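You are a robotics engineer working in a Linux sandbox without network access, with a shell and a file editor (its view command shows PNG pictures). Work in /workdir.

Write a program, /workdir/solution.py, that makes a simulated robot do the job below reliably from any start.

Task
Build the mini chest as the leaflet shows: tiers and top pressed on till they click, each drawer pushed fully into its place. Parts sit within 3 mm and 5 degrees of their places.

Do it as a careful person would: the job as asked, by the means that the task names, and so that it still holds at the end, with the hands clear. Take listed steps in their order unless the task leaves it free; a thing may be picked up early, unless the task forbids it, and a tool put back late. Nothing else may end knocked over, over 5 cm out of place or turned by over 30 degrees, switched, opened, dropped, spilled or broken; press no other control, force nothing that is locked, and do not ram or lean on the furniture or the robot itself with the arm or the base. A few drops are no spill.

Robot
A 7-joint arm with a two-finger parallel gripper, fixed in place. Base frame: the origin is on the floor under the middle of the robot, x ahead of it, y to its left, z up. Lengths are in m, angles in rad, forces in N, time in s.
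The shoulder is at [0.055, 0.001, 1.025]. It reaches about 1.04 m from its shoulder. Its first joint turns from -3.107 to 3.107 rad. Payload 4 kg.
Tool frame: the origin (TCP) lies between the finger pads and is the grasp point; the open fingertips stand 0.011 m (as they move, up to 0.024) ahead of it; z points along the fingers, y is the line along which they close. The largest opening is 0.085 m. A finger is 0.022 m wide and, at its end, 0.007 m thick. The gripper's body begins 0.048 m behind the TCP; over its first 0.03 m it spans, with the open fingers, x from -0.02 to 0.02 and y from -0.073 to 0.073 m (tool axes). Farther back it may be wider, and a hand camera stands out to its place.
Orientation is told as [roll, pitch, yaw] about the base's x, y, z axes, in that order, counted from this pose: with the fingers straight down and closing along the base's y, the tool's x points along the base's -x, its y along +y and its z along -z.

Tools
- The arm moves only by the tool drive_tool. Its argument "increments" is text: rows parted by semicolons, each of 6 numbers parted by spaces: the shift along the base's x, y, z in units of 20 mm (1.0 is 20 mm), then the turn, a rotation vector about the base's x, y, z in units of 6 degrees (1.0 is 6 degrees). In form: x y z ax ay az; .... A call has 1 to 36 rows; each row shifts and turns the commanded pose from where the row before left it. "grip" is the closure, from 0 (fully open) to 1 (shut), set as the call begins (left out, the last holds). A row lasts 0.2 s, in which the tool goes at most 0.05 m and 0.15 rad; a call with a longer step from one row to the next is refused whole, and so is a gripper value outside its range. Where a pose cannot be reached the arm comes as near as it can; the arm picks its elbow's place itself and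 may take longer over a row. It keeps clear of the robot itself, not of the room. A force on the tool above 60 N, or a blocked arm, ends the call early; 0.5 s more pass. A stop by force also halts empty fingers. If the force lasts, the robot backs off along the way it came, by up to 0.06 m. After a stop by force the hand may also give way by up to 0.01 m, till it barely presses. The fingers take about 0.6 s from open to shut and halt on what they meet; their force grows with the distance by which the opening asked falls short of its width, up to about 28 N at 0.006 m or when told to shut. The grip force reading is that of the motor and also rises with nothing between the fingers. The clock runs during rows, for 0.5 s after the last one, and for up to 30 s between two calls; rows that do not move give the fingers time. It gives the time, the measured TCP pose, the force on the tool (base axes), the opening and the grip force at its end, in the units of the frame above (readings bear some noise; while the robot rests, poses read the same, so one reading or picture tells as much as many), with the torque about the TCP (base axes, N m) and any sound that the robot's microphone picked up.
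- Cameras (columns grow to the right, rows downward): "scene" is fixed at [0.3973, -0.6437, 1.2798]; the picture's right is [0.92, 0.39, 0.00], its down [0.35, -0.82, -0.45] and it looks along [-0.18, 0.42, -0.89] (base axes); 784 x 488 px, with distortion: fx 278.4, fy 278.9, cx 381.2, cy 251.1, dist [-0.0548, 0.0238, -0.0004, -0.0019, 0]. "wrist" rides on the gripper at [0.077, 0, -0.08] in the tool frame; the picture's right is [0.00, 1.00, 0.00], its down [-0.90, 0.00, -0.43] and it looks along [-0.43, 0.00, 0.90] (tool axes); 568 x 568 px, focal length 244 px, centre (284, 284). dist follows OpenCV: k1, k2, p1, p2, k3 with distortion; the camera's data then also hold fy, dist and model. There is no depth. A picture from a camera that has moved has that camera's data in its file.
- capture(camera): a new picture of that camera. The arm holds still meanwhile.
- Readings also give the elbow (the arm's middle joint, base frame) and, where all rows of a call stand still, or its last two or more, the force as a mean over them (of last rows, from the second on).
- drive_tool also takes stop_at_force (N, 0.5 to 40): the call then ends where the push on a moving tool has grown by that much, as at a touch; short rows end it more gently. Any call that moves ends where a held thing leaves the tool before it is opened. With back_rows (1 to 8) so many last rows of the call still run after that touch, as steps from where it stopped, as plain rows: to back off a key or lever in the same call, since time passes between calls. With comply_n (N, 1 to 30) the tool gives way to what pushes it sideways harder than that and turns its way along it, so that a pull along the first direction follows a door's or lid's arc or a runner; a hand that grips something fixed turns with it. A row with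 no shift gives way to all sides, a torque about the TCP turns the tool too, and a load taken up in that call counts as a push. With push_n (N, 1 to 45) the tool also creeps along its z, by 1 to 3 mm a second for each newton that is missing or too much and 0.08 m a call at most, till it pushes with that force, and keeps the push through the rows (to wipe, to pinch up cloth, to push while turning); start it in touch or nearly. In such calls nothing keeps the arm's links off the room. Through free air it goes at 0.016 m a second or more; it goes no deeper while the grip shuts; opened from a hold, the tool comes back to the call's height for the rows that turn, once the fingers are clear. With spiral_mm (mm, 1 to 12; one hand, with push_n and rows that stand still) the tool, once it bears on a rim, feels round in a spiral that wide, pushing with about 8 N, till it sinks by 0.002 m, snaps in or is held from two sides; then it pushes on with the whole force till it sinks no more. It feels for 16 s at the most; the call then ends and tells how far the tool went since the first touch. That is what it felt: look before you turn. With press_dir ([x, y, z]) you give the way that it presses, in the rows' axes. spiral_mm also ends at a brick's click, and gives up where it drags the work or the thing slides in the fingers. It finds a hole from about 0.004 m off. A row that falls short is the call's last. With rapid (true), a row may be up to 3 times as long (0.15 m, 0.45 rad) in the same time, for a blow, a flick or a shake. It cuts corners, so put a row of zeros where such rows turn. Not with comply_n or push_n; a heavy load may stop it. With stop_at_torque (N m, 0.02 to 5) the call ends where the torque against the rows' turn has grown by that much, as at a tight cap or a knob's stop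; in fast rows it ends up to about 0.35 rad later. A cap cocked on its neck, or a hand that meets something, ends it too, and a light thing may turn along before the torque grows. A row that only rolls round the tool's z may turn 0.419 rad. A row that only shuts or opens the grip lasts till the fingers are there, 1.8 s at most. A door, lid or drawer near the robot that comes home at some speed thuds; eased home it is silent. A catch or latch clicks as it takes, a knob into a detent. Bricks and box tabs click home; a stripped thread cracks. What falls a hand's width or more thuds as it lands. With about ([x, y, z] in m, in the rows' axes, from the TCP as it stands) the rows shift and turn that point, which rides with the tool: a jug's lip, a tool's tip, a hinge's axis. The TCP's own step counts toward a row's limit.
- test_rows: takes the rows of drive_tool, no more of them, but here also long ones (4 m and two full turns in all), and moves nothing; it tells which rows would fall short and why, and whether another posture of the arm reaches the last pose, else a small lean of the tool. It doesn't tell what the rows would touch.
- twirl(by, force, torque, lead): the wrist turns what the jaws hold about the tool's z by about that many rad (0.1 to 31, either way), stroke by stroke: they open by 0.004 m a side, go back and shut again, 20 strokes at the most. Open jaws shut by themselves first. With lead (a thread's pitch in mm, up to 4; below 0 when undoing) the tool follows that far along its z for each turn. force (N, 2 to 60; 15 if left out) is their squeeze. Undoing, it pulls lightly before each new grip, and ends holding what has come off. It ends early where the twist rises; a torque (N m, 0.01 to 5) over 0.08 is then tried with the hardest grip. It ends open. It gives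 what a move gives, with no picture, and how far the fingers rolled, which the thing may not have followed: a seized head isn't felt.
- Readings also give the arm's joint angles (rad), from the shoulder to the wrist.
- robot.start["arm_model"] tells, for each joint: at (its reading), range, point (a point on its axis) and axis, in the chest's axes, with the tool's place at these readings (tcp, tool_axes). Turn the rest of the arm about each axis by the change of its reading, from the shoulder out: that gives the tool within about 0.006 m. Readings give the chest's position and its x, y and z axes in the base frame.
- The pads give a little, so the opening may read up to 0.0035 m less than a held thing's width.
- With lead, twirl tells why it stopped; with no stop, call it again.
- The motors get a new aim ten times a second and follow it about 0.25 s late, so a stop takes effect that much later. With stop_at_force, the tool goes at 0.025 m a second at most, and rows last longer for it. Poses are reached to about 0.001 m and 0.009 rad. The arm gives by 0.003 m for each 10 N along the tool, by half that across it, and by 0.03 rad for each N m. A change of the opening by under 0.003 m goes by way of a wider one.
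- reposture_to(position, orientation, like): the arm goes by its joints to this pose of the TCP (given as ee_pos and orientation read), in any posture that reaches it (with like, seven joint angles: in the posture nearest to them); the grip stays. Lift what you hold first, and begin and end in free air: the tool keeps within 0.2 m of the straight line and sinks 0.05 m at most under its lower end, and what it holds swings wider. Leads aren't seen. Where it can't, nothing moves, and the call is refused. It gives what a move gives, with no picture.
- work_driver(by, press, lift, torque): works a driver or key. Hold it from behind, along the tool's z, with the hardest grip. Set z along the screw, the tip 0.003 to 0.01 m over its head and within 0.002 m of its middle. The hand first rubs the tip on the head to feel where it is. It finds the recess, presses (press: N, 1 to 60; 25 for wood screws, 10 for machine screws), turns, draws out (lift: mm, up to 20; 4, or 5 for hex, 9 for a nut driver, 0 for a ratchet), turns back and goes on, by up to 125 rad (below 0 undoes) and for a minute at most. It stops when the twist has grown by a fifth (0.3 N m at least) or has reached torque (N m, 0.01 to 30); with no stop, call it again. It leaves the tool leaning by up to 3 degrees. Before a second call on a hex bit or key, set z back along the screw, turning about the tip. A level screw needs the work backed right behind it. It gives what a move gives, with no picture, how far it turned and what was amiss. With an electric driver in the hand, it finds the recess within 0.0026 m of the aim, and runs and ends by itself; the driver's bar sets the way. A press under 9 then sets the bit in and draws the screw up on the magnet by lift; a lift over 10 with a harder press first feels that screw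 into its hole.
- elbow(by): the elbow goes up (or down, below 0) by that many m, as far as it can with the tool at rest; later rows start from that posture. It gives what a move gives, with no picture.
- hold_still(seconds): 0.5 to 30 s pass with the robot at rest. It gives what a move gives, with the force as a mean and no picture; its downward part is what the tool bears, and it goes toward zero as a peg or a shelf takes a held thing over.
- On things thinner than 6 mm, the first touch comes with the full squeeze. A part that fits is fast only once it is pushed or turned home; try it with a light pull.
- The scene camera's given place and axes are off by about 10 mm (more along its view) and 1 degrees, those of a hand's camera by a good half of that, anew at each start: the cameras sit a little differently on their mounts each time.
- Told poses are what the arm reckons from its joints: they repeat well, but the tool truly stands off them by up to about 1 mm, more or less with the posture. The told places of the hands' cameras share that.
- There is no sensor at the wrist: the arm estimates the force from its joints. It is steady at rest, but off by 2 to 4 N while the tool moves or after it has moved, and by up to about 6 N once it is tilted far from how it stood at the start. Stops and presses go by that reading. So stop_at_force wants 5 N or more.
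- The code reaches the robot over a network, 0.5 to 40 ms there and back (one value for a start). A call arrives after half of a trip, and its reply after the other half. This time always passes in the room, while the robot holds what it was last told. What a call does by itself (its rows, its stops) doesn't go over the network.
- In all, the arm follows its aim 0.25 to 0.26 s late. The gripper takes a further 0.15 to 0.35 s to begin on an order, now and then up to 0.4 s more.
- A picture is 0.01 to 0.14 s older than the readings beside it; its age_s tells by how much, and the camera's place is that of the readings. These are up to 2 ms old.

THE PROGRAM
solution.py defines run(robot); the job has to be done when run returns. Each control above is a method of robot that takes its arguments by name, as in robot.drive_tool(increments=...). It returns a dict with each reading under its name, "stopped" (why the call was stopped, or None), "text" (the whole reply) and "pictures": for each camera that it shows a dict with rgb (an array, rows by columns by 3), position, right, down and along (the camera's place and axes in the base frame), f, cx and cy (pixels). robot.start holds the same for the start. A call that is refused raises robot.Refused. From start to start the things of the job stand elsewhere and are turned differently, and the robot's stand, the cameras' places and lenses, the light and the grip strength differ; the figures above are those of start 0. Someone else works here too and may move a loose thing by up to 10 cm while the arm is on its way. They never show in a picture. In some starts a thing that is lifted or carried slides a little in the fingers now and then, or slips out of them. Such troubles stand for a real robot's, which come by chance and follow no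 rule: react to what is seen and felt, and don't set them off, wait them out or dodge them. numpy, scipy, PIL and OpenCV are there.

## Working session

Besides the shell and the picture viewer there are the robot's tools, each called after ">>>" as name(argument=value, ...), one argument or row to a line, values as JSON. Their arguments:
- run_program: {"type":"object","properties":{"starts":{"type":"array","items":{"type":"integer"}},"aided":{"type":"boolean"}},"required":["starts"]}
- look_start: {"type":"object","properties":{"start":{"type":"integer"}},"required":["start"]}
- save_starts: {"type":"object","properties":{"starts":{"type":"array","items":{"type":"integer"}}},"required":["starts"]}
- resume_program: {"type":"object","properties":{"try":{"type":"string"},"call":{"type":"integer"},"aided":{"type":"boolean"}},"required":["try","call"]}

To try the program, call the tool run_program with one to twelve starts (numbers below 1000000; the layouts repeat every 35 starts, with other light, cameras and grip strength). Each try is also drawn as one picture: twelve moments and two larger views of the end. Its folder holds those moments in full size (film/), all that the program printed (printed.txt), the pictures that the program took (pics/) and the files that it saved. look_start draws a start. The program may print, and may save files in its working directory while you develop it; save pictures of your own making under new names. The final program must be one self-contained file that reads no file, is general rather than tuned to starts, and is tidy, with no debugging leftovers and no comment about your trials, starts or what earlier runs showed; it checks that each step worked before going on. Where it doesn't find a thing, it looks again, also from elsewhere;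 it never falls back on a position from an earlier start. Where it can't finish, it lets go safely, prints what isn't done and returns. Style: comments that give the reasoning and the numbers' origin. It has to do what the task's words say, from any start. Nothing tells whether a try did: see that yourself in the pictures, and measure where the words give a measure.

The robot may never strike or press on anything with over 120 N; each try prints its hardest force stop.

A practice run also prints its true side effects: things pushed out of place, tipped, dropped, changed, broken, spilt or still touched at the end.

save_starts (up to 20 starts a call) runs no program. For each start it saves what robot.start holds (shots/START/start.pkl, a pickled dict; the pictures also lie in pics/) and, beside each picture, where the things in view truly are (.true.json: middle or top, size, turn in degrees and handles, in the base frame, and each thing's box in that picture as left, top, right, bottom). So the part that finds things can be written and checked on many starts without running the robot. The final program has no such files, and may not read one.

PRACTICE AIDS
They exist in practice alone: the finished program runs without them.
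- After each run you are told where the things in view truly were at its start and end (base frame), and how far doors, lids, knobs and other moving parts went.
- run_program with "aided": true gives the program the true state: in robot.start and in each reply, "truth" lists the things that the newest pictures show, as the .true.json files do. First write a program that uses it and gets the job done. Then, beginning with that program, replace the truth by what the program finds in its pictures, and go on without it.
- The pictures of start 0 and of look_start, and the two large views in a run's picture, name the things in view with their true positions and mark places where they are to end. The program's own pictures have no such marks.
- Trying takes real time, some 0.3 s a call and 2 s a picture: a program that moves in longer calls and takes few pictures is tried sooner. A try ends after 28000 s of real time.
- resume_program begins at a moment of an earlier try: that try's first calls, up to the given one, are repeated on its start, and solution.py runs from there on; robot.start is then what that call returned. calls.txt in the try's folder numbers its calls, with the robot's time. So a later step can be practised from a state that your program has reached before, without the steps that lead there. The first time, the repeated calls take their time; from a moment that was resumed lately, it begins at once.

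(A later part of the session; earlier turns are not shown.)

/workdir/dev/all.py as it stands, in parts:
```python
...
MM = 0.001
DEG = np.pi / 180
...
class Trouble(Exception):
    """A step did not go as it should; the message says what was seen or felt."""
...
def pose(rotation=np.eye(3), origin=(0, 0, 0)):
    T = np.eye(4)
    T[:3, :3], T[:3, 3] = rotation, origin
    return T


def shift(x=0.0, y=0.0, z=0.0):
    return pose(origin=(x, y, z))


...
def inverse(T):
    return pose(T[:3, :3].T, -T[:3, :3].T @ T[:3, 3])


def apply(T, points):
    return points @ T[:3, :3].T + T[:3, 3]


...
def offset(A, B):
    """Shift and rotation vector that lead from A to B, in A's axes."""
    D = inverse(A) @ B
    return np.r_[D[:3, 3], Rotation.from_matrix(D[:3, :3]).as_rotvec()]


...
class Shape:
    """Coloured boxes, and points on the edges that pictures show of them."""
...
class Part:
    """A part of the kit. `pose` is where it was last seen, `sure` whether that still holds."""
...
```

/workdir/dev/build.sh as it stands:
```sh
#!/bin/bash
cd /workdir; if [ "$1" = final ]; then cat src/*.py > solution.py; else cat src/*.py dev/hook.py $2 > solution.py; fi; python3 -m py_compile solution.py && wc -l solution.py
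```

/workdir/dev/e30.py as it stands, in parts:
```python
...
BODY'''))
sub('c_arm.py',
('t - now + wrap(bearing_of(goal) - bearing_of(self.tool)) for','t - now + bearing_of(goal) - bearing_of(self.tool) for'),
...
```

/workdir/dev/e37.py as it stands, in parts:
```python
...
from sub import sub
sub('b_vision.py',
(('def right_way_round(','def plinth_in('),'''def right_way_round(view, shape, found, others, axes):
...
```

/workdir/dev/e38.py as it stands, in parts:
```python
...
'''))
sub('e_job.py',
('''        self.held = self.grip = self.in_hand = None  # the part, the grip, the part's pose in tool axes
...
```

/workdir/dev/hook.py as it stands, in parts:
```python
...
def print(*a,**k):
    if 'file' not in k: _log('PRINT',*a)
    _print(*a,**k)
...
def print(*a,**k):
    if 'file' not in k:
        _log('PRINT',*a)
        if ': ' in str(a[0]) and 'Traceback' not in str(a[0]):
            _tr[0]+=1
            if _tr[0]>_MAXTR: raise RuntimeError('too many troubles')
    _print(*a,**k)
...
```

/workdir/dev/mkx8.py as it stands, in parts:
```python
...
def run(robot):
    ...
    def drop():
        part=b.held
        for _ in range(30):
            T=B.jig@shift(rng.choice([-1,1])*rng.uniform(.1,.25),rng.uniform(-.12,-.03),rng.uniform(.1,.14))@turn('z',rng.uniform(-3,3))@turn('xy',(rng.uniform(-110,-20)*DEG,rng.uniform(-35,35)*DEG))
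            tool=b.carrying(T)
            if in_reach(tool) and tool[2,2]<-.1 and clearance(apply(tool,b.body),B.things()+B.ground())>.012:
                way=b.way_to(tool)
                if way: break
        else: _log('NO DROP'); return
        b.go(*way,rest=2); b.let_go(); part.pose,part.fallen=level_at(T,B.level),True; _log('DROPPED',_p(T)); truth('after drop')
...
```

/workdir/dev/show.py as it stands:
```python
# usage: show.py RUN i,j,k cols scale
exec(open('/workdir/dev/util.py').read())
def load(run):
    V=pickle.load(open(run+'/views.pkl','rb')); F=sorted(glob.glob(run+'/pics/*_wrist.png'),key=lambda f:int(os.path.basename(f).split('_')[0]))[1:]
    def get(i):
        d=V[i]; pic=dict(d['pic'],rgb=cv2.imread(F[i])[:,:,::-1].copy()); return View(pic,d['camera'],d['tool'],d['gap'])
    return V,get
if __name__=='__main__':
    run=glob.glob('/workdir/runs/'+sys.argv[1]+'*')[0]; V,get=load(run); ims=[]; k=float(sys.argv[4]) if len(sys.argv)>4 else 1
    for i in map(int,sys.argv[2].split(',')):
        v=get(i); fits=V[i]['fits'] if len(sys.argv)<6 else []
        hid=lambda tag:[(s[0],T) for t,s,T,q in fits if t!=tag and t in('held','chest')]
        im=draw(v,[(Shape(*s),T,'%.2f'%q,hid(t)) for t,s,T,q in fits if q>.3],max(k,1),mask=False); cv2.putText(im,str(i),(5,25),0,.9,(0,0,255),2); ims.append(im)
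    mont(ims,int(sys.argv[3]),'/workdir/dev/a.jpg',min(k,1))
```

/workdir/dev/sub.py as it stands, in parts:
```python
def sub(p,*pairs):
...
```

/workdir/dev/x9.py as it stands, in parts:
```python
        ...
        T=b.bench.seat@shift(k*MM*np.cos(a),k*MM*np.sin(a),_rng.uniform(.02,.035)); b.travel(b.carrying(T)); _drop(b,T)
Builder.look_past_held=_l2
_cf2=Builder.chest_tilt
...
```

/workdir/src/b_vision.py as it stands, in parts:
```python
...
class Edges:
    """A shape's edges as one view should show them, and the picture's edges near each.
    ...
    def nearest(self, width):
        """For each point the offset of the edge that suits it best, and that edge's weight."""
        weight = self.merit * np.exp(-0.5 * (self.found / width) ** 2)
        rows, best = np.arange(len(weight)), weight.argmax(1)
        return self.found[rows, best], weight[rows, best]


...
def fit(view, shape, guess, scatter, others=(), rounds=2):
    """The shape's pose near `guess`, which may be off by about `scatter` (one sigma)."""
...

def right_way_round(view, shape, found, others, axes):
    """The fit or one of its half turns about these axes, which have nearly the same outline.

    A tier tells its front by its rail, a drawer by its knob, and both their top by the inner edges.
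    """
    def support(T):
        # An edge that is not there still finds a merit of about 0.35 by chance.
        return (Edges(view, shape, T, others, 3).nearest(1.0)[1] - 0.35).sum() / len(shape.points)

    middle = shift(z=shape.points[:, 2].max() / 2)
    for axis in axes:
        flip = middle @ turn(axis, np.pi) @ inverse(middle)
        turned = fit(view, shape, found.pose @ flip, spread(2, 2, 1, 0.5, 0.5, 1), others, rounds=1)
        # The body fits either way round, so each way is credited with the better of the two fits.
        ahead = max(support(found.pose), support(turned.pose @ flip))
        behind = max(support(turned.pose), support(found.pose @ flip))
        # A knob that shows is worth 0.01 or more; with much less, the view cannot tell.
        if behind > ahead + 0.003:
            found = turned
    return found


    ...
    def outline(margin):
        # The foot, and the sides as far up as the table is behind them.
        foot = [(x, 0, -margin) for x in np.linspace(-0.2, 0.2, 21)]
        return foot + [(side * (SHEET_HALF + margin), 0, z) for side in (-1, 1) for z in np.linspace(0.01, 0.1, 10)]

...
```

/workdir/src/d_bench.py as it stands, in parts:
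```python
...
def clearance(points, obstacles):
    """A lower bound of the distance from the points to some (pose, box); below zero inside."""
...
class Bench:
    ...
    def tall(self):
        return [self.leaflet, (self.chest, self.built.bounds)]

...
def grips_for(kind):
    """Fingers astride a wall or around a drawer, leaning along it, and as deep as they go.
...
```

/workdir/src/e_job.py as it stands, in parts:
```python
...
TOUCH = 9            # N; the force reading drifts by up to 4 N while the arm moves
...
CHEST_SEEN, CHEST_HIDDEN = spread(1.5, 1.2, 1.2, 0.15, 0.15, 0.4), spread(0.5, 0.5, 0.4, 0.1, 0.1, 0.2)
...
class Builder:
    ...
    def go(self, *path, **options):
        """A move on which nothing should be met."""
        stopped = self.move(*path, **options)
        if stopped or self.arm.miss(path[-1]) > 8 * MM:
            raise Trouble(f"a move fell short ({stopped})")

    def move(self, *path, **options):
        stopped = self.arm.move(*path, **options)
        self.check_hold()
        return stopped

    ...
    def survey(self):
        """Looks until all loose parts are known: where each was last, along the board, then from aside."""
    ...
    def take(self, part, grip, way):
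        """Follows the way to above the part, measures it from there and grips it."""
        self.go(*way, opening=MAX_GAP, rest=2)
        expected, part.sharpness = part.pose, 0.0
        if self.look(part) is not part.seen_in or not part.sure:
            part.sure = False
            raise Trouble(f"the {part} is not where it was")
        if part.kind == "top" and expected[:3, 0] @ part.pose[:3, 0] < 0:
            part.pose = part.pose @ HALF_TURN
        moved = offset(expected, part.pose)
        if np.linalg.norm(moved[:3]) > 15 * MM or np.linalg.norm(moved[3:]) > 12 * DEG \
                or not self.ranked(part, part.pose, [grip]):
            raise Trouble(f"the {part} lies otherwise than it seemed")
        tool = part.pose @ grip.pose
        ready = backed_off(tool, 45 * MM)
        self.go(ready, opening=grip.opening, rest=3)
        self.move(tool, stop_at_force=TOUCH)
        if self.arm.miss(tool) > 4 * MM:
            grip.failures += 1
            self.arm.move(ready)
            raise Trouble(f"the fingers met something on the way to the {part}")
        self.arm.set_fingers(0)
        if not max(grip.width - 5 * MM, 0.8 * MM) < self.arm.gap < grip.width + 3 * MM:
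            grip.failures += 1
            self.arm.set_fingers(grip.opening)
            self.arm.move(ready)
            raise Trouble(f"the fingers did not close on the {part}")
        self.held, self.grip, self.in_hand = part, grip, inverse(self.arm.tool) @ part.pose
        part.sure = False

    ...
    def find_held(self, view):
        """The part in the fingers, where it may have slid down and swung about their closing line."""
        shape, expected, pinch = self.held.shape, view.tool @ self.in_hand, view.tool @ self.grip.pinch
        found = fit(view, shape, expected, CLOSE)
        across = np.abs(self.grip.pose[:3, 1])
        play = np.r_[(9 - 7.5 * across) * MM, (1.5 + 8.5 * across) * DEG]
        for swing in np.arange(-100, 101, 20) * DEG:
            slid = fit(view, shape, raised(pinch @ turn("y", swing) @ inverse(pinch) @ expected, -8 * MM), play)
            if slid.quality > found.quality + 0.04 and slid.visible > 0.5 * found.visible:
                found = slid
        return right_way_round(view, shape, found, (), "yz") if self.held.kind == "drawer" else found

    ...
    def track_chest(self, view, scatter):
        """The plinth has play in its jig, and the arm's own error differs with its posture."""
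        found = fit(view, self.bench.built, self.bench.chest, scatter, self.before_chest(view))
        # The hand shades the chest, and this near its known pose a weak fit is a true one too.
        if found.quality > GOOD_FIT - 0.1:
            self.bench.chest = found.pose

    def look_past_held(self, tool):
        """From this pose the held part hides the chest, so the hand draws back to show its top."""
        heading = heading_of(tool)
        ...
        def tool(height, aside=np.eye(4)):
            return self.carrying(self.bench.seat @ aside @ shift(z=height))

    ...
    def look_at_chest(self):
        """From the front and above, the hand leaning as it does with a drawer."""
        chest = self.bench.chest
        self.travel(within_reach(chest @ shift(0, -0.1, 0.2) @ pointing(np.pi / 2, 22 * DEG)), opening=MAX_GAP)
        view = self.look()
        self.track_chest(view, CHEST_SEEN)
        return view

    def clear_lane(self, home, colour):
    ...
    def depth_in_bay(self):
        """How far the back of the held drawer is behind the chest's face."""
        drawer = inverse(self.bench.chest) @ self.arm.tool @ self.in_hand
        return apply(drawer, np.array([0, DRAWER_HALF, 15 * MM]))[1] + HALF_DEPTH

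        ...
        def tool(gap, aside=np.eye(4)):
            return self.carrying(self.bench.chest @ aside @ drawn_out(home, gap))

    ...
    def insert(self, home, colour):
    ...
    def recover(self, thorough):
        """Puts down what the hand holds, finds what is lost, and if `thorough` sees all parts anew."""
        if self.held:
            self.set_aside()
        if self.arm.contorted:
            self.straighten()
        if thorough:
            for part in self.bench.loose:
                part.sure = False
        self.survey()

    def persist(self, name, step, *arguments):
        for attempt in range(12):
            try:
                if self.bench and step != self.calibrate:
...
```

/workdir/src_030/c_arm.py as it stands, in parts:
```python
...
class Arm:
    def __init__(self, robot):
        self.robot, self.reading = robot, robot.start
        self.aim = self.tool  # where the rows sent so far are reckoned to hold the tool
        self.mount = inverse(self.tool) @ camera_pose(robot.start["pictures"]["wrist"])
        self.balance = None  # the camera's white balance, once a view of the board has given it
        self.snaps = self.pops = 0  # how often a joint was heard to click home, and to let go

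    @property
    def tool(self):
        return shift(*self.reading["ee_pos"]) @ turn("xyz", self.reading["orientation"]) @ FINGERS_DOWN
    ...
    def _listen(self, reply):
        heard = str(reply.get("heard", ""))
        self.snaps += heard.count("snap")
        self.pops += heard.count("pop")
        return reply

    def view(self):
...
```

```bash
cd /workdir; awk '$1>503 && $1<560' runs/036_start35/log.txt | grep -v " test \|q 0\.[0-4]\|meas white\|meas orange" | cut -c1-200 | head -40; python3 dev/show.py 036_start35 39,42,43,44,55,56,57,58 4 .75
```

```text
 504.9   move 12 {'opening': 0.085, 'rest': 2} at [-133.3 -226.8  189.9] err [ 0.1  0.2 -0.1] F [-2.1 -2.8  1.5] gap 0.0853 q [-0.3  0.1  0.9 -0.2]   1.9s
 504.9 view 56
 509.0   move 12 {'opening': 0.085, 'rest': 2} at [-399.7 -226.9  189.9] err [ 0.3  0.1 -0.1] F [-1.4 -2.   2.2] gap 0.0853 q [-0.3  0.2  1.1 -0.8]   2.1s
 509.0 view 57
 509.0 TAKE yellow drawer (320.4 67.9 0.3 | 0.0 0.0 82.6) grip w 3 lean -25.0 final False
 516.8   move 26 {'opening': 0.085, 'rest': 2} at [278.2  63.1  92.4] err [-0.2 -0.1  0.3] F [-0.6 -1.5  2.1] gap 0.0853 q [-0.4  0.2  0.8  0.4]   6.3s
 516.8 view 58
 516.8     meas yellow drawer q 0.85 vis 0.85 fill 1.00 (320.6 67.4 0.3 | 0.1 -0.0 82.7) 
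 518.9   move 1 {'opening': 0.016, 'rest': 3} at [275.7  43.2  78.1] err [-0.6 -0.5  0.2] F [ 0.1 -2.4  2. ] gap 0.016 q [-0.4  0.2  0.7  0.4]   2.4s
 521.4   move 1 {'stop_at_force': 9} at [277.9  62.4  36.9] err [-0.8 -0.2 -0.2] F [-0.7 -2.5  1.1] gap 0.016 q [-0.3  0.2  0.7  0.4]   2.8s
 523.1   move 1 {'opening': 0, 'rest': 3} at [278.5  62.9  37.3] err [0.2 0.3 0.3] F [-0.4 -2.5  1.1] gap 0.0027 q [-0.3  0.2  0.7  0.4]   3.6s
 523.1 PUT yellow drawer ['(300.0 28.0 0.0 | 0.0 0.0 30.0)', '(210.0 6.0 0.0 | 0.0 0.0 60.0)', '(180.0 -82.0 0.0 | 0.0 0.0 90.0)', '(210.0 -60.0 0.0 | 0.0 0.0 0.0)']
 526.1   move 8 {'rest': 2} at [169.8  18.   82. ] err [ 0.4 -0.1  0. ] F [ 0.1 -1.4  3.7] gap 0.0027 q [-0.   0.2  0.4 -0.3]   5.5s
 526.1 view 59
 526.1     held q 0.85 vis 0.56 (-0.4 0.1 1.5 | 4.5 -0.1 0.2) in chest (210.5 5.5 46.1 | 4.5 0.1 59.7) 0.85 0.70 0.56 0.61 0.49 0.78 0.84 0.78 0.78 0.37 0.70 0.53 0.85 0.85
 529.4   move 2 {'stop_at_force': 6} at [167.2  21.   37.2] err [-0.2  1.5  5.7] F [-1.3 -3.   2.1] gap 0.0027 q [ 0.1  0.2  0.4 -0.3]  stopped in row 3: the force on the tool changed by as much as wa
 531.2   move 1 {'opening': 0.016, 'rest': 3} at [167.2  21.   37.2] err [0. 0. 0.] F [-1.1 -3.3  2.2] gap 0.016 q [ 0.1  0.2  0.4 -0.3]   1.9s
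 532.3   move 1 {} at [155.1   5.5  77.7] err [ 0.1 -0.6 -0.1] F [-1.3 -1.6  0.2] gap 0.016 q [ 0.1  0.2  0.4 -0.3]   1.0s
 532.3 TAKE yellow drawer (210.0 6.0 0.0 | 0.0 0.0 60.0) grip w 54 lean 22.5 final True
 538.2   move 23 {'opening': 0.085, 'rest': 2} at [242.1 -12.7  83.6] err [-0.3 -0.  -0.6] F [-1.6 -0.6  1.4] gap 0.0847 q [ 0.1 -0.5  1.5 -1.3]   6.5s
 538.2 view 60
 538.2     meas yellow drawer q 0.84 vis 1.00 fill 0.99 (208.5 8.0 0.8 | -0.2 0.0 59.8) 
 539.8   move 1 {'opening': 0.067, 'rest': 3} at [255.4 -19.1  71.2] err [-0.2  0.4 -0.6] F [-1.5 -0.1  1.7] gap 0.0666 q [ 0.1 -0.5  1.5 -1.3]   1.5s
 542.3   move 1 {'stop_at_force': 9} at [241.1 -10.6  30.3] err [0.3 0.3 0.1] F [-2.2  0.6  0.8] gap 0.0666 q [ 0.1 -0.5  1.4 -1.3]   3.2s
 544.2   move 1 {'opening': 0, 'rest': 3} at [241.  -10.6  30.4] err [-0.   0.1  0.2] F [-1.7  0.7  0.6] gap 0.0541 q [ 0.1 -0.5  1.4 -1.3]   4.0s
 544.2 HEARD pop, pop
 549.1   move 16 {'opening': None, 'rest': 2} at [  -6.7 -140.2  155.7] err [22.9  0.9 87.1] F [ 0.1 -2.6  1.9] gap 0.0558 q [ 0.2 -0.7  0.2 -2.2] POP, POP stopped in row 21: the force on the tool pas
 549.1 PRINT left drawer of row 1: a move fell short (stopped in row 21: the force on the tool passed its limit at 102 N (the readings are from after the stop); the commanded pose is now the measured 
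 549.1 view 61
 549.1 PUT yellow drawer ['(4.7 -172.7 0.0 | 0.0 0.0 -120.0)', '(124.7 -172.7 0.0 | 0.0 0.0 -120.0)']
 556.4   move 14 {'rest': 2} at [  43.3 -194.8   67.4] err [-0.7  0.4  0.6] F [ 0.3 -1.7  1.4] gap 0.0551 q [-0.4 -0.6  0.7 -0.8]   7.7s
 556.4 view 62
 556.4     held q 0.61 vis 0.69 (1.6 12.3 32.7 | 40.8 -1.5 -178.2) in chest (13.2 -179.2 76.9 | 40.4 -0.8 62.2) 0.31 0.29 0.22 0.66 0.66 0.63 0.26 0.09 0.18 0.17 0.17 0.08 0.74 0.61
 556.4 PRINT left drawer of row 1: the yellow drawer does not sit in the fingers as it was taken
 556.4 view 63
 556.4     held q 0.60 vis 0.69 (0.0 0.0 -0.0 | 0.0 -0.1 0.0) in chest (13.2 -179.2 76.9 | 40.4 -0.9 62.2) 0.60 0.14 0.10 0.06 0.18 0.28 0.61 0.60 0.31 0.29 0.19 0.15 0.60 0.67
 556.4 PUT yellow drawer []
```

View /workdir/dev/a.jpg

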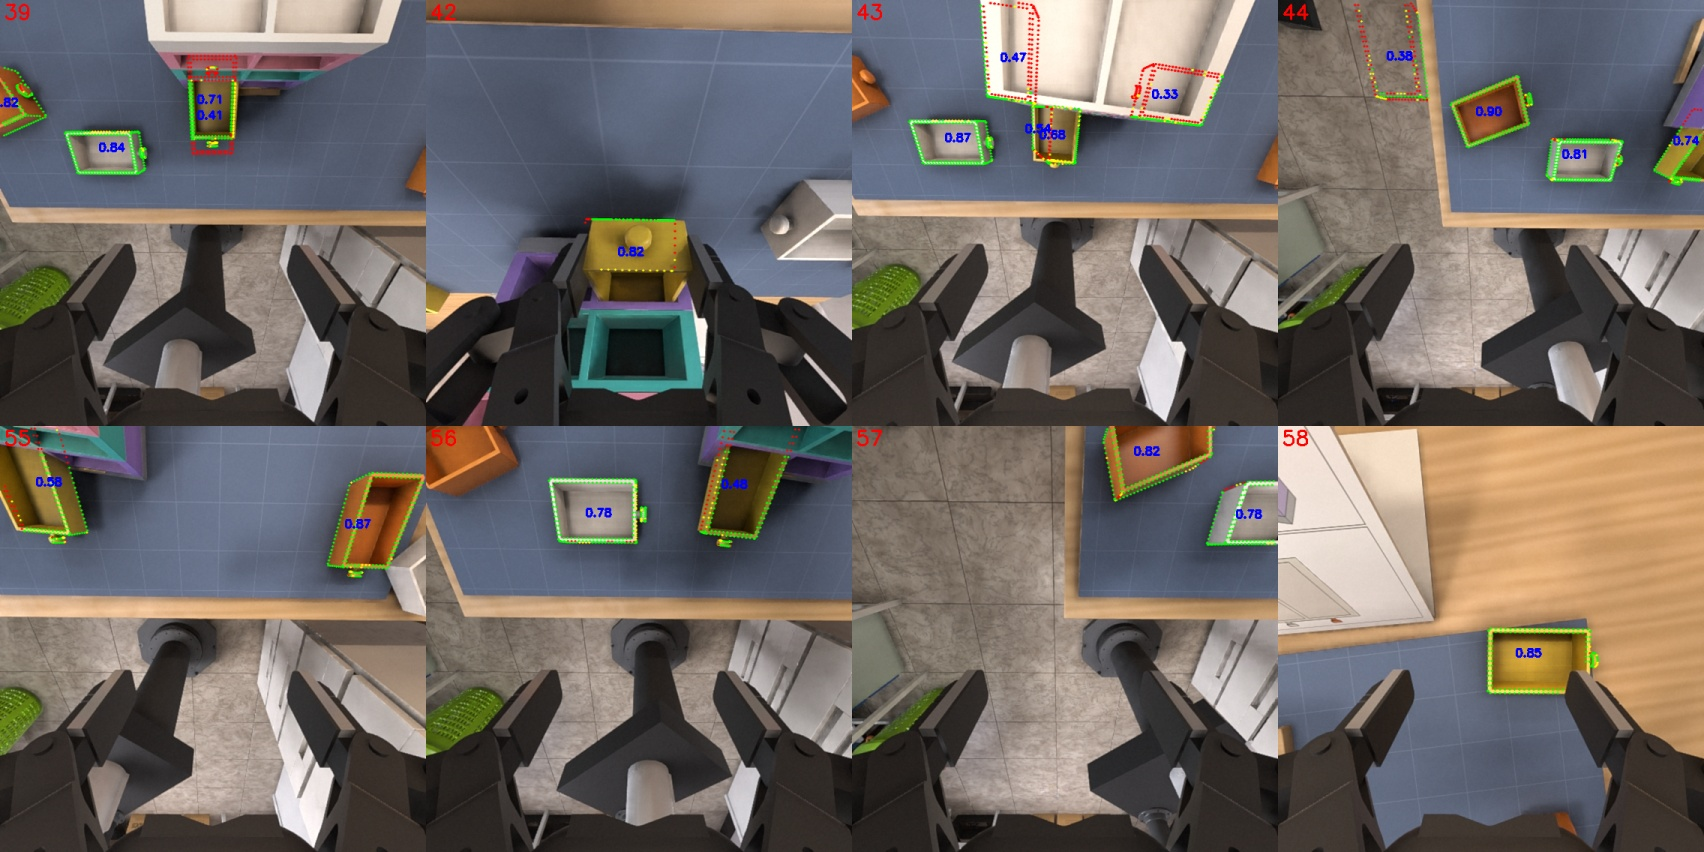

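```bash
cd /workdir; export OMP_NUM_THREADS=1; grep -h "chest q" runs/029_*/log.txt runs/030_*/log.txt runs/027_*/log.txt | awk '{k=($6>0.6)?"clear":"hidden"; b=int($4*20)/20; h[k" "b]++} END{for(x in h) print x,h[x]}' | sort | tr '\n' ';'; echo; for d in runs/036_*; do echo $d; grep -h "chest q" $d/log.txt | awk '$6>0.6{printf "%s:%s ",$1,$4}'; echo; done
cat > dev/t40.py <<'E'
exec(open('/workdir/dev/show.py').read().split("if __name__")[0])
run='runs/036_start35'; V,get=load(run)
ch=[(s,T) for d in V[:39] for t,s,T,q in d['fits'] if t=='chest'][-1]; sh=Shape(*ch[0])
for i in (36,37,38,39,40,41,42,43,44,47,48,51,52,55,56,61,62,63,64,65):
    v=get(i); f=fit(v,sh,ch[1],CHEST_SEEN); print(i,'q %.2f vis %.2f'%f[1:3],np.round(offset(ch[1],f.pose)/np.r_[[MM]*3,[DEG]*3],1))
E
python3 dev/t40.py
```

```text
clear 0.35 1;clear 0.4 3;clear 0.45 7;clear 0.5 28;clear 0.55 69;clear 0.6 85;clear 0.65 24;clear 0.75 1;clear 0.8 3;clear 0.85 2;hidden 0 9;hidden 0.2 2;hidden 0.3 4;hidden 0.35 9;hidden 0.4 11;hidden 0.45 13;hidden 0.5 31;hidden 0.55 41;hidden 0.6 45;hidden 0.65 36;hidden 0.7 36;hidden 0.75 31;hidden 0.8 27;hidden 0.85 6;hidden 0.9 4;hidden 0.95 3;
runs/036_start35
305.0:0.54 315.4:0.60 
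runs/036_start37
144.8:0.93 248.4:0.68 298.6:0.68 388.9:0.67 
runs/036_start40
65.7:0.51 123.0:0.69 185.2:0.53 213.6:0.76 241.0:0.51 268.7:0.81 288.6:0.55 389.2:0.56 
runs/036_start42
304.2:0.67 527.6:0.11 541.4:0.12 714.1:0.16 874.8:0.15 889.0:0.14 903.3:0.14 925.9:0.14 941.4:0.14 957.8:0.14 1004.0:0.15 1018.8:0.14 1033.6:0.15 1036.3:0.15 1051.0:0.15 1066.0:0.15 1068.7:0.15 1082.5:0.15 1096.4:0.15 1117.4:0.16 1130.5:0.14 1143.5:0.15 1161.4:0.15 1174.2:0.16 1187.7:0.15 1190.6:0.16 1204.1:0.15 1217.6:0.15 1220.8:0.14 1234.1:0.16 1247.7:0.14 1269.4:0.14 1284.1:0.15 1298.8:0.15 
36 q 0.00 vis 0.00 [0. 0. 0. 0. 0. 0.]
37 q 0.47 vis 0.37 [-0.1 -0.3 -0.  -0.   0.   0. ]
38 q 0.43 vis 0.35 [ 0.3  1.2  0.4  0.  -0.  -0.1]
39 q 0.48 vis 0.82 [ 0.6  0.5  0.2  0.2  0.  -0.2]
40 q 0.40 vis 0.70 [-0.1  0.6  0.  -0.1  0.  -0.6]
41 q 0.47 vis 0.80 [-0.5 -0.2  0.8  0.  -0.   0.3]
42 q 0.19 vis 0.40 [-0.2  0.9  0.7 -0.  -0.  -0.1]
43 q 0.05 vis 0.77 [ 0.4  0.5  0.1 -0.1  0.   0.1]
44 q 0.12 vis 0.07 [-0.1  0.3 -0.   0.  -0.  -0.1]
47 q 0.15 vis 0.65 [ 0.2 -0.6  0.2  0.  -0.  -0.2]
48 q 0.17 vis 0.98 [ 1.4  1.8  1.7 -0.1  0.3  0.1]
51 q 0.15 vis 0.74 [ 2.2  2.   0.6 -0.  -0.  -0.3]
52 q 0.17 vis 0.72 [-0.6  1.6  0.9 -0.1 -0.1 -0.2]
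55 q 0.00 vis 0.00 [0. 0. 0. 0. 0. 0.]
56 q 0.00 vis 0.00 [0. 0. 0. 0. 0. 0.]
61 q 0.05 vis 0.80 [ 0.1 -0.8 -0.3  0.  -0.1  0.4]
62 q 0.09 vis 0.26 [ 0.7  0.2  0.9 -0.   0.   0.1]
63 q 0.10 vis 0.27 [ 1.6  0.4  0.2 -0.   0.   0. ]
64 q 0.07 vis 0.31 [ 1.5 -0.7 -0.9  0.   0.  -0.1]
65 q 0.00 vis 0.00 [0. 0. 0. 0. 0. 0.]
```

```bash
cd /workdir; export OMP_NUM_THREADS=1; cat > dev/e39.py <<'E'
import sys; sys.path.insert(0,'dev')
from sub import sub
sub('b_vision.py',
(('def right_way_round(','    middle = shift(z=shape.points'),'''def support(view, shape, T, others=()):
    """Unlike a fit's quality this grows with the number of edges, so it tells between unlike poses."""
    # An edge that is not there still finds a merit of about 0.35 by chance.
    return (Edges(view, shape, T, others, 3).nearest(1.0)[1] - 0.35).sum() / len(shape.points)


def right_way_round(view, shape, found, others, axes):
    """The fit or one of its half turns about these axes, which have nearly the same outline.

    A tier tells its front by its rail, a drawer by its knob, and both their top by the inner edges.
    """
'''),
('''        ahead = max(support(found.pose), support(turned.pose @ flip))
        behind = max(support(turned.pose), support(found.pose @ flip))
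''','''        ahead = max(support(view, shape, T, others) for T in (found.pose, turned.pose @ flip))
        behind = max(support(view, shape, T, others) for T in (turned.pose, found.pose @ flip))
'''))
sub('c_arm.py',
('''and to let go

''','''and to let go
        self.jolted = False  # whether the chest may have been knocked since it was last seen

'''),
('''        self.pops += heard.count("pop")
''','''        self.pops += heard.count("pop")
        self.jolted |= "pop" in heard
'''))
sub('e_job.py',
('''            raise Trouble(f"a move fell short''','''            self.arm.jolted = True
            raise Trouble(f"a move fell short'''),
('''        part.sure = False

    def carrying''','''        part.sure = False
        if part.kind == "drawer" and clearance(apply(part.pose, part.shape.skin), self.bench.tall()[1:]) < -2 * MM:
            # Lifted while it sticks in a bay, a drawer would tip the chest.
            self.move(shift(*-(self.depth_in_bay() + 5 * MM) * part.pose[:3, 1]) @ tool, stop_at_force=TOUCH)

    def carrying'''),
('''            if slid.quality > found.quality + 0.04 and slid.visible > 0.5 * found.visible:
''','''            if support(view, shape, slid.pose) > support(view, shape, found.pose) + 0.01:
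'''),
('''            self.bench.chest = found.pose

''','''            self.bench.chest = found.pose
        return found.quality

'''),
('''        self.track_chest(view, CHEST_SEEN)
        return view
''','''        # Where the chest is not, its edges find a quality under 0.2.
        self.arm.jolted = self.track_chest(view, CHEST_SEEN) < 0.25
        if self.arm.jolted:
            raise Trouble("the chest no longer stands in its jig")
        return view
'''),
('''        self.survey()

    def persist''','''        self.survey()
        if self.arm.jolted:
            self.look_at_chest()

    def persist'''),
)
E
python3 dev/e39.py
cat > dev/t41.py <<'E'
exec(open('/workdir/dev/show.py').read().split("if __name__")[0])
class B: pass
n=0
for run in sorted(glob.glob('runs/030_*')+glob.glob('runs/029_*')+['runs/027_start11','runs/036_start35'])[int(sys.argv[1])::2]:
    if not os.path.exists(run+'/views.pkl'): continue
    V,get=load(run); L=open(run+'/log.txt').read().split('\n')
    for l in L:
        w=l.split()
        if 'TAKE' in l: col,kind=w[2],w[3]; wd=int(l.split('grip w')[1].split()[0]); lean=float(l.split('lean')[1].split()[0]); fin='True' in l
        if len(w)==3 and w[1]=='view': vi=int(w[2])
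        if 'held q' in l and fin:
            v=get(vi); rec=[T for t,s,T,q in V[vi]['fits'] if t=='held'][-1]
            G=[g for g in GR[kind] if g.final and abs(g.lean/DEG-lean)<.1] if 'GR' in globals() else None
            if G is None: GR={k:grips_for(k) for k in('tier','top','drawer')}; G=[g for g in GR[kind] if g.final and abs(g.lean/DEG-lean)<.1]
            g=min(G,key=lambda g:np.abs((v.tool@inverse(g.pose))[:3,3]-rec[:3,3]).sum()+(kind!='drawer')*np.abs((v.tool@inverse(g.pose))[:3,:3]-rec[:3,:3]).sum()*.001)
            b=B(); b.held=Part(kind,col); b.grip=g; b.in_hand=inverse(g.pose); f=Builder.find_held(b,v)
            o=offset(v.tool@b.in_hand,f.pose)/np.r_[[MM]*3,[DEG]*3]; n+=1
            if np.abs(o[:3]).max()>4 or np.abs(o[3:]).max()>3 or f.quality<.55: print(run[5:],l[:6],col,kind,'q %.2f'%f.quality,np.round(o,1),'| was',l.split('held')[1].split('in chest')[0])
print(n)
E
(python3 dev/t41.py 0 > /tmp/a0 & python3 dev/t41.py 1 > /tmp/a1; wait); cat /tmp/a0 /tmp/a1
```

```text
027_start11  363.6 orange drawer q 0.86 [  0.2 -11.3 -24.1 -27.2  -0.5   0.1] | was  q 0.27 vis 0.79 (0.0 0.2 -3.6 | -1.4 -0.9 0.4) 
029_start27  257.4 yellow drawer q 0.83 [-0.3 -0.6 -1.9 -3.6  0.1 -0.1] | was  q 0.82 vis 0.84 (-0.3 -0.6 -1.9 | -3.6 0.1 -0.1) 
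029_start27  526.8 orange drawer q 0.74 [-0.2 -0.7 -2.4 -4.2 -0.1  0. ] | was  q 0.74 vis 0.80 (-0.2 -0.7 -2.4 | -4.2 -0.1 0.1) 
029_start29  325.9 orange drawer q 0.71 [-0.3 -0.8 -2.8 -5.1  0.1  0.4] | was  q 0.71 vis 0.81 (-0.3 -0.8 -2.8 | -5.1 0.1 0.3) 
029_start29  402.9 yellow drawer q 0.73 [-0.3 -2.2 -5.4 -7.6  0.   0.3] | was  q 0.73 vis 0.83 (-0.4 -2.2 -5.4 | -7.6 0.1 0.3) 
029_start9  119.3 pink tier q 0.91 [ 0.  -0.4 -5.5 -1.   0.  -0. ] | was  q 0.91 vis 0.48 (0.0 -0.4 -5.5 | -1.0 0.0 -0.0) 
029_start9  226.7 yellow drawer q 0.81 [-0.  -1.  -2.7 -3.4  0.1 -0.1] | was  q 0.80 vis 0.85 (-0.0 -1.0 -2.7 | -3.4 0.1 -0.1) 
030_start10  334.6 white drawer q 0.80 [  0.2   0.2 -12.1  -8.6   0.1   0.3] | was  q 0.86 vis 0.78 (0.2 0.3 -12.2 | 8.6 -0.1 -179.7) 
030_start10  377.5 white drawer q 0.78 [  0.4   2.  -14.8  -4.3  -0.2   0.1] | was  q 0.85 vis 0.83 (0.4 2.1 -14.8 | 4.4 0.2 -179.9) 
030_start10  537.3 white drawer q 0.70 [ 0.2 -1.1 -2.4 -4.4  0.5  0.2] | was  q 0.77 vis 0.76 (0.2 -1.1 -2.4 | 4.3 -0.5 -179.8) 
030_start34  151.2 teal tier q 0.86 [ -0.1  -0.1 -11.6  -0.6  -0.2   0.1] | was  q 0.86 vis 0.47 (-0.1 -0.1 -11.6 | -0.6 -0.2 0.1) 
030_start34  428.8 orange drawer q 0.68 [  0.5 -48.4 -13.5 -78.9  -0.1   0. ] | was  q 0.15 vis 0.80 (-7.7 12.2 7.3 | -0.4 -0.1 -179.6) 
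136
029_start28  319.4 orange drawer q 0.74 [ 0.1 -1.2 -2.1 -4.5  0.2  0.2] | was  q 0.74 vis 0.80 (0.1 -1.2 -2.1 | -4.6 0.2 0.2) 
029_start28  426.6 white drawer q 0.87 [ -0.4  -8.2 -17.2 -25.6   1.1   0.3] | was  q 0.79 vis 0.81 (-0.3 -8.3 -17.1 | -25.6 1.0 -0.1) 
029_start30  129.1 teal tier q 0.88 [ 0.2  0.3 -4.8 -0.6 -0.2 -0.1] | was  q 0.88 vis 0.53 (0.2 0.3 -4.8 | -0.7 -0.2 -0.1) 
029_start30  170.0 pink tier q 0.67 [ 0.1 -0.4 -6.7 -0.6 -0.2 -0.1] | was  q 0.67 vis 0.68 (0.1 -0.4 -6.7 | -0.6 -0.4 -0.2) 
029_start30  199.6 white top q 0.88 [ 0.   0.2 -6.6  1.5 -0.3 -0.2] | was  q 0.88 vis 0.62 (0.0 0.2 -6.6 | 1.5 -0.3 -0.2) 
029_start30  237.1 yellow drawer q 0.80 [ 0.  -1.4 -3.9 -6.   0.2 -0.2] | was  q 0.80 vis 0.83 (0.0 -1.4 -3.9 | -6.0 0.2 -0.2) 
030_start1  158.1 pink tier q 0.71 [-0.1  4.2  0.6  0.7  0.1 -0.1] | was  q 0.71 vis 0.46 (0.1 -0.2 0.6 | 0.7 0.1 179.9) 
030_start1  160.5 pink tier q 0.71 [-0.1  4.1  0.6  0.7  0.1 -0.1] | was  q 0.71 vis 0.46 (0.1 -0.1 0.6 | 0.7 0.1 179.9) 
030_start28  130.5 teal tier q 0.75 [ 0.1  4.   0.3  0.6  0.1 -0. ] | was  q 0.75 vis 0.48 (-0.1 -0.0 0.3 | 0.6 0.1 180.0) 
030_start4  142.7 teal tier q 0.72 [ 0.1 -0.2 -6.4 -0.8 -0.2  0. ] | was  q 0.72 vis 0.69 (0.1 -0.2 -6.4 | -0.8 -0.2 0.0) 
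030_start4  145.0 teal tier q 0.72 [ 0.1 -0.1 -6.5 -0.7 -0.2  0. ] | was  q 0.72 vis 0.69 (0.1 -0.1 -6.5 | -0.7 -0.2 0.0) 
030_start4  397.1 orange drawer q 0.72 [ -0.1 -13.  -27.2 -27.9  -0.    0.3] | was  q 0.37 vis 0.82 (0.9 -5.1 -18.0 | -13.9 -0.8 -0.5) 
036_start35  428.6 yellow drawer q 0.87 [  0.6  12.3  -6.3 140.3   0.4  -0.6] | was  q 0.82 vis 0.94 (3.8 12.3 -6.4 | 140.3 1.1 0.8) 
036_start35  549.1 yellow drawer q 0.74 [  2.9  24.1   5.  146.3   1.7  -3.2] | was  q 0.44 vis 0.86 (-1.4 -1.9 -6.2 | 19.2 -2.6 179.5) 
036_start35  556.4 yellow drawer q 0.56 [-1.4  1.3 28.5 21.9  2.3  1.3] | was  q 0.61 vis 0.69 (1.6 12.3 32.7 | 40.8 -1.5 -178.2) 
036_start35  556.4 yellow drawer q 0.58 [-1.4  1.4 28.6 21.8  2.2  1.3] | was  q 0.60 vis 0.69 (0.0 0.0 -0.0 | 0.0 -0.1 0.0) 
036_start35  720.3 yellow drawer q 0.70 [-0.5  3.2 16.3 26.4  0.7  0.3] | was  q 0.70 vis 0.78 (-0.5 3.3 16.3 | 26.4 0.5 0.4) 
036_start35  724.7 yellow drawer q 0.67 [-0.5  2.9 16.  25.9  0.4  0.2] | was  q 0.68 vis 0.79 (0.1 0.2 -0.0 | 0.3 -0.6 -0.1) 
137
```

```bash
cd /workdir; sed -e 's/rng.uniform(-110,-20)\*DEG,rng.uniform(-35,35)/rng.uniform(-150,-135)*DEG,rng.uniform(-5,5)/; s/rng.uniform(.1,.14)/rng.uniform(.06,.08)/; s/range(30)/range(300)/' dev/mkx8.py > dev/mkx8b.py; python3 dev/mkx8b.py 2 1; dev/build.sh dev dev/x8.py
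```

```text
1883 solution.py
```

>>> resume_program(
  try="030_start34",
  call=265,
  aided=true,
)

```text
start 34: the program ran to its end; ended at 621 s after 91 calls; force stops 0; side effects: none; picture: runs/037_start34/film.png
truly, at the start (base frame, m): little yellow drawer middle [0.293, -0.699, 0.744], turned 103.0 degrees; little white drawer middle [0.419, -0.282, 0.744], turned -117.0 degrees; little orange drawer middle [0.654, -0.111, 0.744], turned 36.0 degrees; little yellow drawer middle [0.597, -0.018, 0.744], turned -45.0 degrees; little white drawer middle [0.095, -0.623, 0.735], turned 95.0 degrees; little orange drawer middle [0.171, -0.487, 0.744], turned -33.0 degrees; purple drawer tier middle [0.264, -0.37, 0.752], turned 179.0 degrees; teal drawer tier middle [0.775, -0.215, 0.752], turned -101.0 degrees; pink drawer tier middle [0.381, -0.503, 0.752], turned -135.0 degrees; trinket top middle [0.48, -0.145, 0.738], turned -35.0 degrees; blue project board middle [0.449, -0.329, 0.729], turned -135.0 degrees; drawer plinth middle [0.492, -0.371, 0.739], turned -135.0 degrees; mini chest leaflet middle [0.64, -0.519, 0.853], turned -135.0 degrees
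truly, at the end (base frame, m): little yellow drawer middle [0.293, -0.699, 0.744], turned 103.0 degrees; little white drawer middle [0.445, -0.302, 0.744], turned -45.0 degrees; little orange drawer middle [0.533, -0.115, 0.744], turned 15.0 degrees; little yellow drawer middle [0.508, -0.346, 0.761], turned -135.0 degrees; little white drawer middle [0.465, -0.389, 0.761], turned -135.0 degrees; little orange drawer middle [0.225, -0.41, 0.744], turned 50.0 degrees; purple drawer tier middle [0.492, -0.372, 0.766], turned -135.0 degrees; teal drawer tier middle [0.492, -0.372, 0.806], turned -135.0 degrees; pink drawer tier middle [0.492, -0.372, 0.846], turned -135.0 degrees; trinket top middle [0.492, -0.372, 0.872], turned 45.0 degrees; blue project board middle [0.449, -0.329, 0.729], turned -135.0 degrees; drawer plinth middle [0.492, -0.372, 0.739], turned -135.0 degrees; mini chest leaflet middle [0.64, -0.519, 0.853], turned -135.0 degrees
x0: the orange drawer lies otherwise than it seemed
x0: the orange drawer lies otherwise than it seemed
x0: the orange drawer lies otherwise than it seemed
x0: the orange drawer lies otherwise than it seemed
x0: the orange drawer lies otherwise than it seemed
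x0: the orange drawer lies otherwise than it seemed
x0: the orange drawer lies otherwise than it seemed
x0: the orange drawer lies otherwise than it seemed
x0: the orange drawer lies otherwise than it seemed
x0: the orange drawer lies otherwise than it seemed
x0: the orange drawer is not where it was
x0: the orange drawer lies otherwise than it seemed
```

```bash
cd /workdir; grep -E "PRINT|TAKE|DROP|TRUTH|STEP|Error|drop|held|meas orange" runs/037_start34/log.txt | sed 's/array//g' | cut -c1-170 | head -50; sed -i 's/^Builder.look_past_held=_l2/#/' dev/x9.py; dev/build.sh dev dev/x9.py
```

```text
 428.8     held q 0.70 vis 0.79 (0.5 -43.4 -13.5 | -78.9 -0.0 0.2) in chest (-30.8 -144.5 44.7 | -78.8 0.3 0.0) 0.12 0.24 0.22 0.10 0.11 0.13 0.18 0.22 0.31 0.70 0.70 0.7
 447.8 DROPPED (-183.3 -116.2 65.9 | -138.2 -4.9 146.8)
 447.8 TRUTH after drop [('whi', ([-16., -82.,  15.]), 0, None), ('ora', ([-211., -152.,   15.]), 180, None), ('ora', ([ 216., -161.,   15.]), 0, None)]
 447.8 STEP x0 cpu 8 wall 53
 465.3     meas orange drawer q 0.12 vis 1.00 fill 0.56 (-213.2 -126.7 30.1 | 180.0 0.0 59.9) search
 465.3     meas orange drawer q 0.10 vis 1.00 fill 0.55 (-179.2 -146.4 30.2 | -180.0 -0.0 59.7) search
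 465.3     meas orange drawer q 0.11 vis 1.00 fill 0.49 (-188.4 -114.6 30.8 | -179.9 -0.0 149.8) search
 465.3     meas orange drawer q 0.21 vis 1.00 fill 0.73 (-202.9 -156.9 23.6 | -178.3 -0.9 -12.5) search
 471.8     meas orange drawer q 0.69 vis 0.74 fill 0.95 (217.1 -165.1 -0.2 | -0.1 -0.0 -175.3) 
 471.8     meas orange drawer q 0.69 vis 0.74 fill 0.95 (217.1 -165.1 -0.2 | -0.1 -0.0 -175.3) 
 475.5     meas orange drawer q 0.78 vis 1.00 fill 0.98 (216.8 -164.9 -0.0 | -0.0 0.0 -175.1) 
 475.5     meas orange drawer q 0.11 vis 0.50 fill 0.81 (388.2 285.0 30.1 | -180.0 0.0 -44.3) search
 475.5     meas orange drawer q 0.26 vis 0.75 fill 0.78 (238.4 149.0 133.6 | -120.4 6.2 10.3) search
 475.5     meas orange drawer q 0.26 vis 0.88 fill 0.78 (230.1 133.0 139.3 | -116.6 0.3 3.2) search
 475.5     meas orange drawer q 0.25 vis 0.94 fill 0.77 (229.7 132.3 139.9 | 116.5 -0.1 -177.1) search
 481.4     meas orange drawer q 0.74 vis 0.79 fill 0.97 (216.8 -165.0 -0.0 | 0.0 0.0 -175.3) 
 481.4     meas orange drawer q 0.26 vis 1.00 fill 0.81 (405.1 -0.1 30.1 | 179.8 0.0 -179.1) search
 481.4     meas orange drawer q 0.23 vis 1.00 fill 0.79 (404.5 -44.2 30.6 | 179.7 0.0 -178.1) search
 485.4     meas orange drawer q 0.77 vis 1.00 fill 0.93 (-207.4 -146.7 30.5 | -179.9 0.8 149.7) search
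 485.4     meas orange drawer q 0.12 vis 1.00 fill 0.58 (-188.9 -115.4 29.9 | 180.0 0.5 150.0) search
 485.4     meas orange drawer q 0.15 vis 1.00 fill 0.65 (-225.4 -178.4 30.0 | 180.0 0.6 150.0) search
 485.4 TAKE orange drawer (-207.4 -146.7 30.5 | -179.9 0.8 149.7) grip w 54 lean -130.0 final False
 491.5     meas orange drawer q 0.82 vis 1.00 fill 0.98 (-206.4 -147.6 30.5 | 180.0 0.1 -30.2) 
 491.5 PRINT x0: the orange drawer lies otherwise than it seemed
 501.3 TAKE orange drawer (-206.4 -147.6 30.5 | 180.0 0.1 -30.2) grip w 54 lean 140.0 final False
 508.2     meas orange drawer q 0.65 vis 1.00 fill 0.79 (-207.5 -146.1 30.5 | -179.8 -0.3 149.5) 
 508.2     meas orange drawer q 0.65 vis 1.00 fill 0.79 (-207.5 -146.1 30.5 | -179.8 -0.4 149.5) 
 508.2 PRINT x0: the orange drawer lies otherwise than it seemed
 508.2 TAKE orange drawer (-207.5 -146.1 30.5 | -179.8 -0.4 149.5) grip w 54 lean -130.0 final False
 513.2     meas orange drawer q 0.77 vis 1.00 fill 0.97 (-207.3 -147.0 30.7 | 179.9 0.2 -30.1) 
 513.2 PRINT x0: the orange drawer lies otherwise than it seemed
 520.6     meas orange drawer q 0.77 vis 1.00 fill 0.96 (-208.5 -147.6 31.8 | -180.0 0.0 149.7) search
 520.6     meas orange drawer q 0.18 vis 1.00 fill 0.65 (-228.5 -181.9 30.8 | 179.9 -0.0 149.8) search
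 520.6     meas orange drawer q 0.10 vis 1.00 fill 0.51 (-189.3 -114.1 32.0 | -175.5 5.1 150.2) search
 526.1     meas orange drawer q 0.82 vis 1.00 fill 0.98 (217.0 -165.6 0.3 | 0.0 0.0 -175.2) search
 526.1     meas orange drawer q 0.10 vis 1.00 fill 0.53 (214.0 -129.0 0.5 | -0.0 -0.0 4.9) search
 526.1     meas orange drawer q 0.39 vis 1.00 fill 0.87 (219.3 -193.2 0.1 | -0.0 0.0 -175.4) search
 530.4 TAKE orange drawer (-208.5 -147.6 31.8 | -180.0 0.0 149.7) grip w 54 lean -130.0 final False
 538.9     meas orange drawer q 0.80 vis 1.00 fill 0.96 (-207.7 -146.7 30.8 | 180.0 0.1 -30.1) 
 538.9 PRINT x0: the orange drawer lies otherwise than it seemed
 538.9 TAKE orange drawer (-207.7 -146.7 30.8 | 180.0 0.1 -30.1) grip w 54 lean 140.0 final False
 544.0     meas orange drawer q 0.66 vis 1.00 fill 0.78 (-207.6 -146.0 30.6 | -179.7 -0.2 149.6) 
 544.0     meas orange drawer q 0.67 vis 1.00 fill 0.78 (-207.6 -146.0 30.6 | -179.6 -0.2 149.6) 
 544.0 PRINT x0: the orange drawer lies otherwise than it seemed
 544.0 TAKE orange drawer (-207.6 -146.0 30.6 | -179.6 -0.2 149.6) grip w 54 lean -130.0 final False
 549.2     meas orange drawer q 0.79 vis 1.00 fill 0.96 (-207.5 -146.8 30.7 | 179.9 0.1 -30.2) 
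 549.2 PRINT x0: the orange drawer lies otherwise than it seemed
 549.2 TAKE orange drawer (-207.5 -146.8 30.7 | 179.9 0.1 -30.2) grip w 54 lean 140.0 final False
 554.3     meas orange drawer q 0.66 vis 1.00 fill 0.79 (-207.6 -145.9 30.5 | -179.8 -0.2 149.5) 
 554.3     meas orange drawer q 0.65 vis 1.00 fill 0.79 (-207.6 -145.9 30.5 | -179.8 -0.2 149.5) 
1868 solution.py
```

>>> run_program(
  starts=[35,42],
  aided=true,
)

```text
start 35: the program ran to its end; ended at 799 s after 501 calls; force stops 0; side effects: none; picture: runs/038_start35/film.png
truly, at the start (base frame, m): little yellow drawer middle [0.238, -0.79, 0.744], turned -52.0 degrees; little white drawer middle [0.353, -0.395, 0.744], turned -57.0 degrees; little orange drawer middle [0.59, -0.248, 0.744], turned -25.0 degrees; little yellow drawer middle [0.488, -0.172, 0.744], turned 70.0 degrees; little white drawer middle [-0.005, -0.667, 0.741], turned -90.0 degrees; little orange drawer middle [0.102, -0.634, 0.744], turned -136.0 degrees; purple drawer tier middle [0.164, -0.526, 0.752], turned -132.0 degrees; teal drawer tier middle [0.719, -0.38, 0.75], turned -86.0 degrees; pink drawer tier middle [0.31, -0.645, 0.752], turned -135.0 degrees; trinket top middle [0.545, -0.41, 0.738], turned -45.0 degrees; blue project board middle [0.378, -0.47, 0.729], turned -135.0 degrees; drawer plinth middle [0.421, -0.512, 0.739], turned -135.0 degrees
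truly, at the end (base frame, m): little yellow drawer middle [0.395, -0.528, 0.801], turned -135.0 degrees; little white drawer middle [0.396, -0.529, 0.761], turned -135.0 degrees; little orange drawer middle [0.438, -0.486, 0.801], turned -135.0 degrees; little yellow drawer middle [0.438, -0.486, 0.761], turned -135.0 degrees; little white drawer middle [0.438, -0.486, 0.842], turned -135.0 degrees; little orange drawer middle [0.395, -0.529, 0.842], turned -135.0 degrees; purple drawer tier middle [0.422, -0.513, 0.766], turned -135.0 degrees; teal drawer tier middle [0.422, -0.513, 0.806], turned -135.0 degrees; pink drawer tier middle [0.422, -0.513, 0.846], turned -135.0 degrees; trinket top middle [0.422, -0.513, 0.872], turned 45.0 degrees; blue project board middle [0.379, -0.47, 0.729], turned -135.0 degrees; drawer plinth middle [0.422, -0.513, 0.739], turned -135.0 degrees; mini chest leaflet middle [0.56, -0.682, 0.853], turned -137.0 degrees
teal tier: the teal tier slipped out of the fingers
left drawer of row 1: the yellow drawer slipped out of the fingers
right drawer of row 1: the white drawer slipped out of the fingers
left drawer of row 2: the orange drawer slipped out of the fingers
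right drawer of row 2: the yellow drawer does not sit in the fingers as it was taken
solution.py:1802: UserWarning: Gimbal lock detected. Setting third angle to zero since it is not possible to uniquely determine all angles.
  if before: before(self,*a,**k)
right drawer of row 2: the yellow drawer lies otherwise than it seemed
right drawer of row 2: the yellow drawer lies otherwise than it seemed
right drawer of row 2: the yellow drawer slipped out of the fingers
left drawer of row 3: the white drawer slipped out of the fingers
right drawer of row 3: the orange drawer slipped out of the fingers
The chest is built.
joints 4 0

start 42: the program ran to its end; ended at 824 s after 508 calls; force stops 0; side effects: none; picture: runs/038_start42/film.png
truly, at the start (base frame, m): little yellow drawer middle [0.138, -0.729, 0.744], turned 136.0 degrees; little white drawer middle [0.334, -0.187, 0.744], turned -164.0 degrees; little orange drawer middle [0.51, -0.17, 0.744], turned -53.0 degrees; little yellow drawer middle [0.422, -0.086, 0.744], turned -80.0 degrees; little white drawer middle [0.239, -0.347, 0.744], turned -48.0 degrees; little orange drawer middle [0.136, -0.334, 0.743], turned 141.0 degrees; purple drawer tier middle [0.076, -0.486, 0.752], turned -37.0 degrees; teal drawer tier middle [0.66, -0.321, 0.749], turned -100.0 degrees; pink drawer tier middle [0.231, -0.55, 0.752], turned 54.0 degrees; trinket top middle [0.474, -0.339, 0.738], turned -45.0 degrees; blue project board middle [0.308, -0.399, 0.729], turned -135.0 degrees; drawer plinth middle [0.35, -0.442, 0.739], turned -135.0 degrees
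truly, at the end (base frame, m): little yellow drawer middle [0.368, -0.416, 0.761], turned -135.0 degrees; little white drawer middle [0.334, -0.187, 0.744], turned -164.0 degrees; little orange drawer middle [0.34, -0.389, 0.802], turned -135.0 degrees; little yellow drawer middle [0.422, -0.086, 0.744], turned -80.0 degrees; little white drawer middle [0.323, -0.457, 0.761], turned -136.0 degrees; little orange drawer middle [0.279, -0.327, 0.744], turned -134.0 degrees; purple drawer tier middle [0.351, -0.442, 0.766], turned -135.0 degrees; teal drawer tier middle [0.351, -0.443, 0.807], turned -135.0 degrees; pink drawer tier middle [0.351, -0.443, 0.847], turned -135.0 degrees; trinket top middle [0.351, -0.443, 0.873], turned 45.0 degrees; blue project board middle [0.308, -0.399, 0.729], turned -135.0 degrees; drawer plinth middle [0.351, -0.442, 0.739], turned -135.0 degrees; mini chest leaflet middle [0.491, -0.603, 0.853], turned -134.0 degrees
left drawer of row 1: the yellow drawer slipped out of the fingers
right drawer of row 1: the white drawer slipped out of the fingers
left drawer of row 2: the orange drawer slipped out of the fingers
left drawer of row 2: the orange drawer slipped out of the fingers
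left drawer of row 2: the orange drawer does not go into its bay
left drawer of row 2: no grip reaches the orange drawer
left drawer of row 2: the orange drawer is not where it was
left drawer of row 2: no grip reaches the orange drawer
left drawer of row 2: no grip reaches the orange drawer
left drawer of row 2: the orange drawer lies otherwise than it seemed
left drawer of row 2: no grip reaches the orange drawer
left drawer of row 2: the orange drawer lies otherwise than it seemed
left drawer of row 2: no grip reaches the orange drawer
left drawer of row 2: the orange drawer is not where it was
Not done: left drawer of row 2, right drawer of row 2, left drawer of row 3, right drawer of row 3, last check
joints 5 2
```

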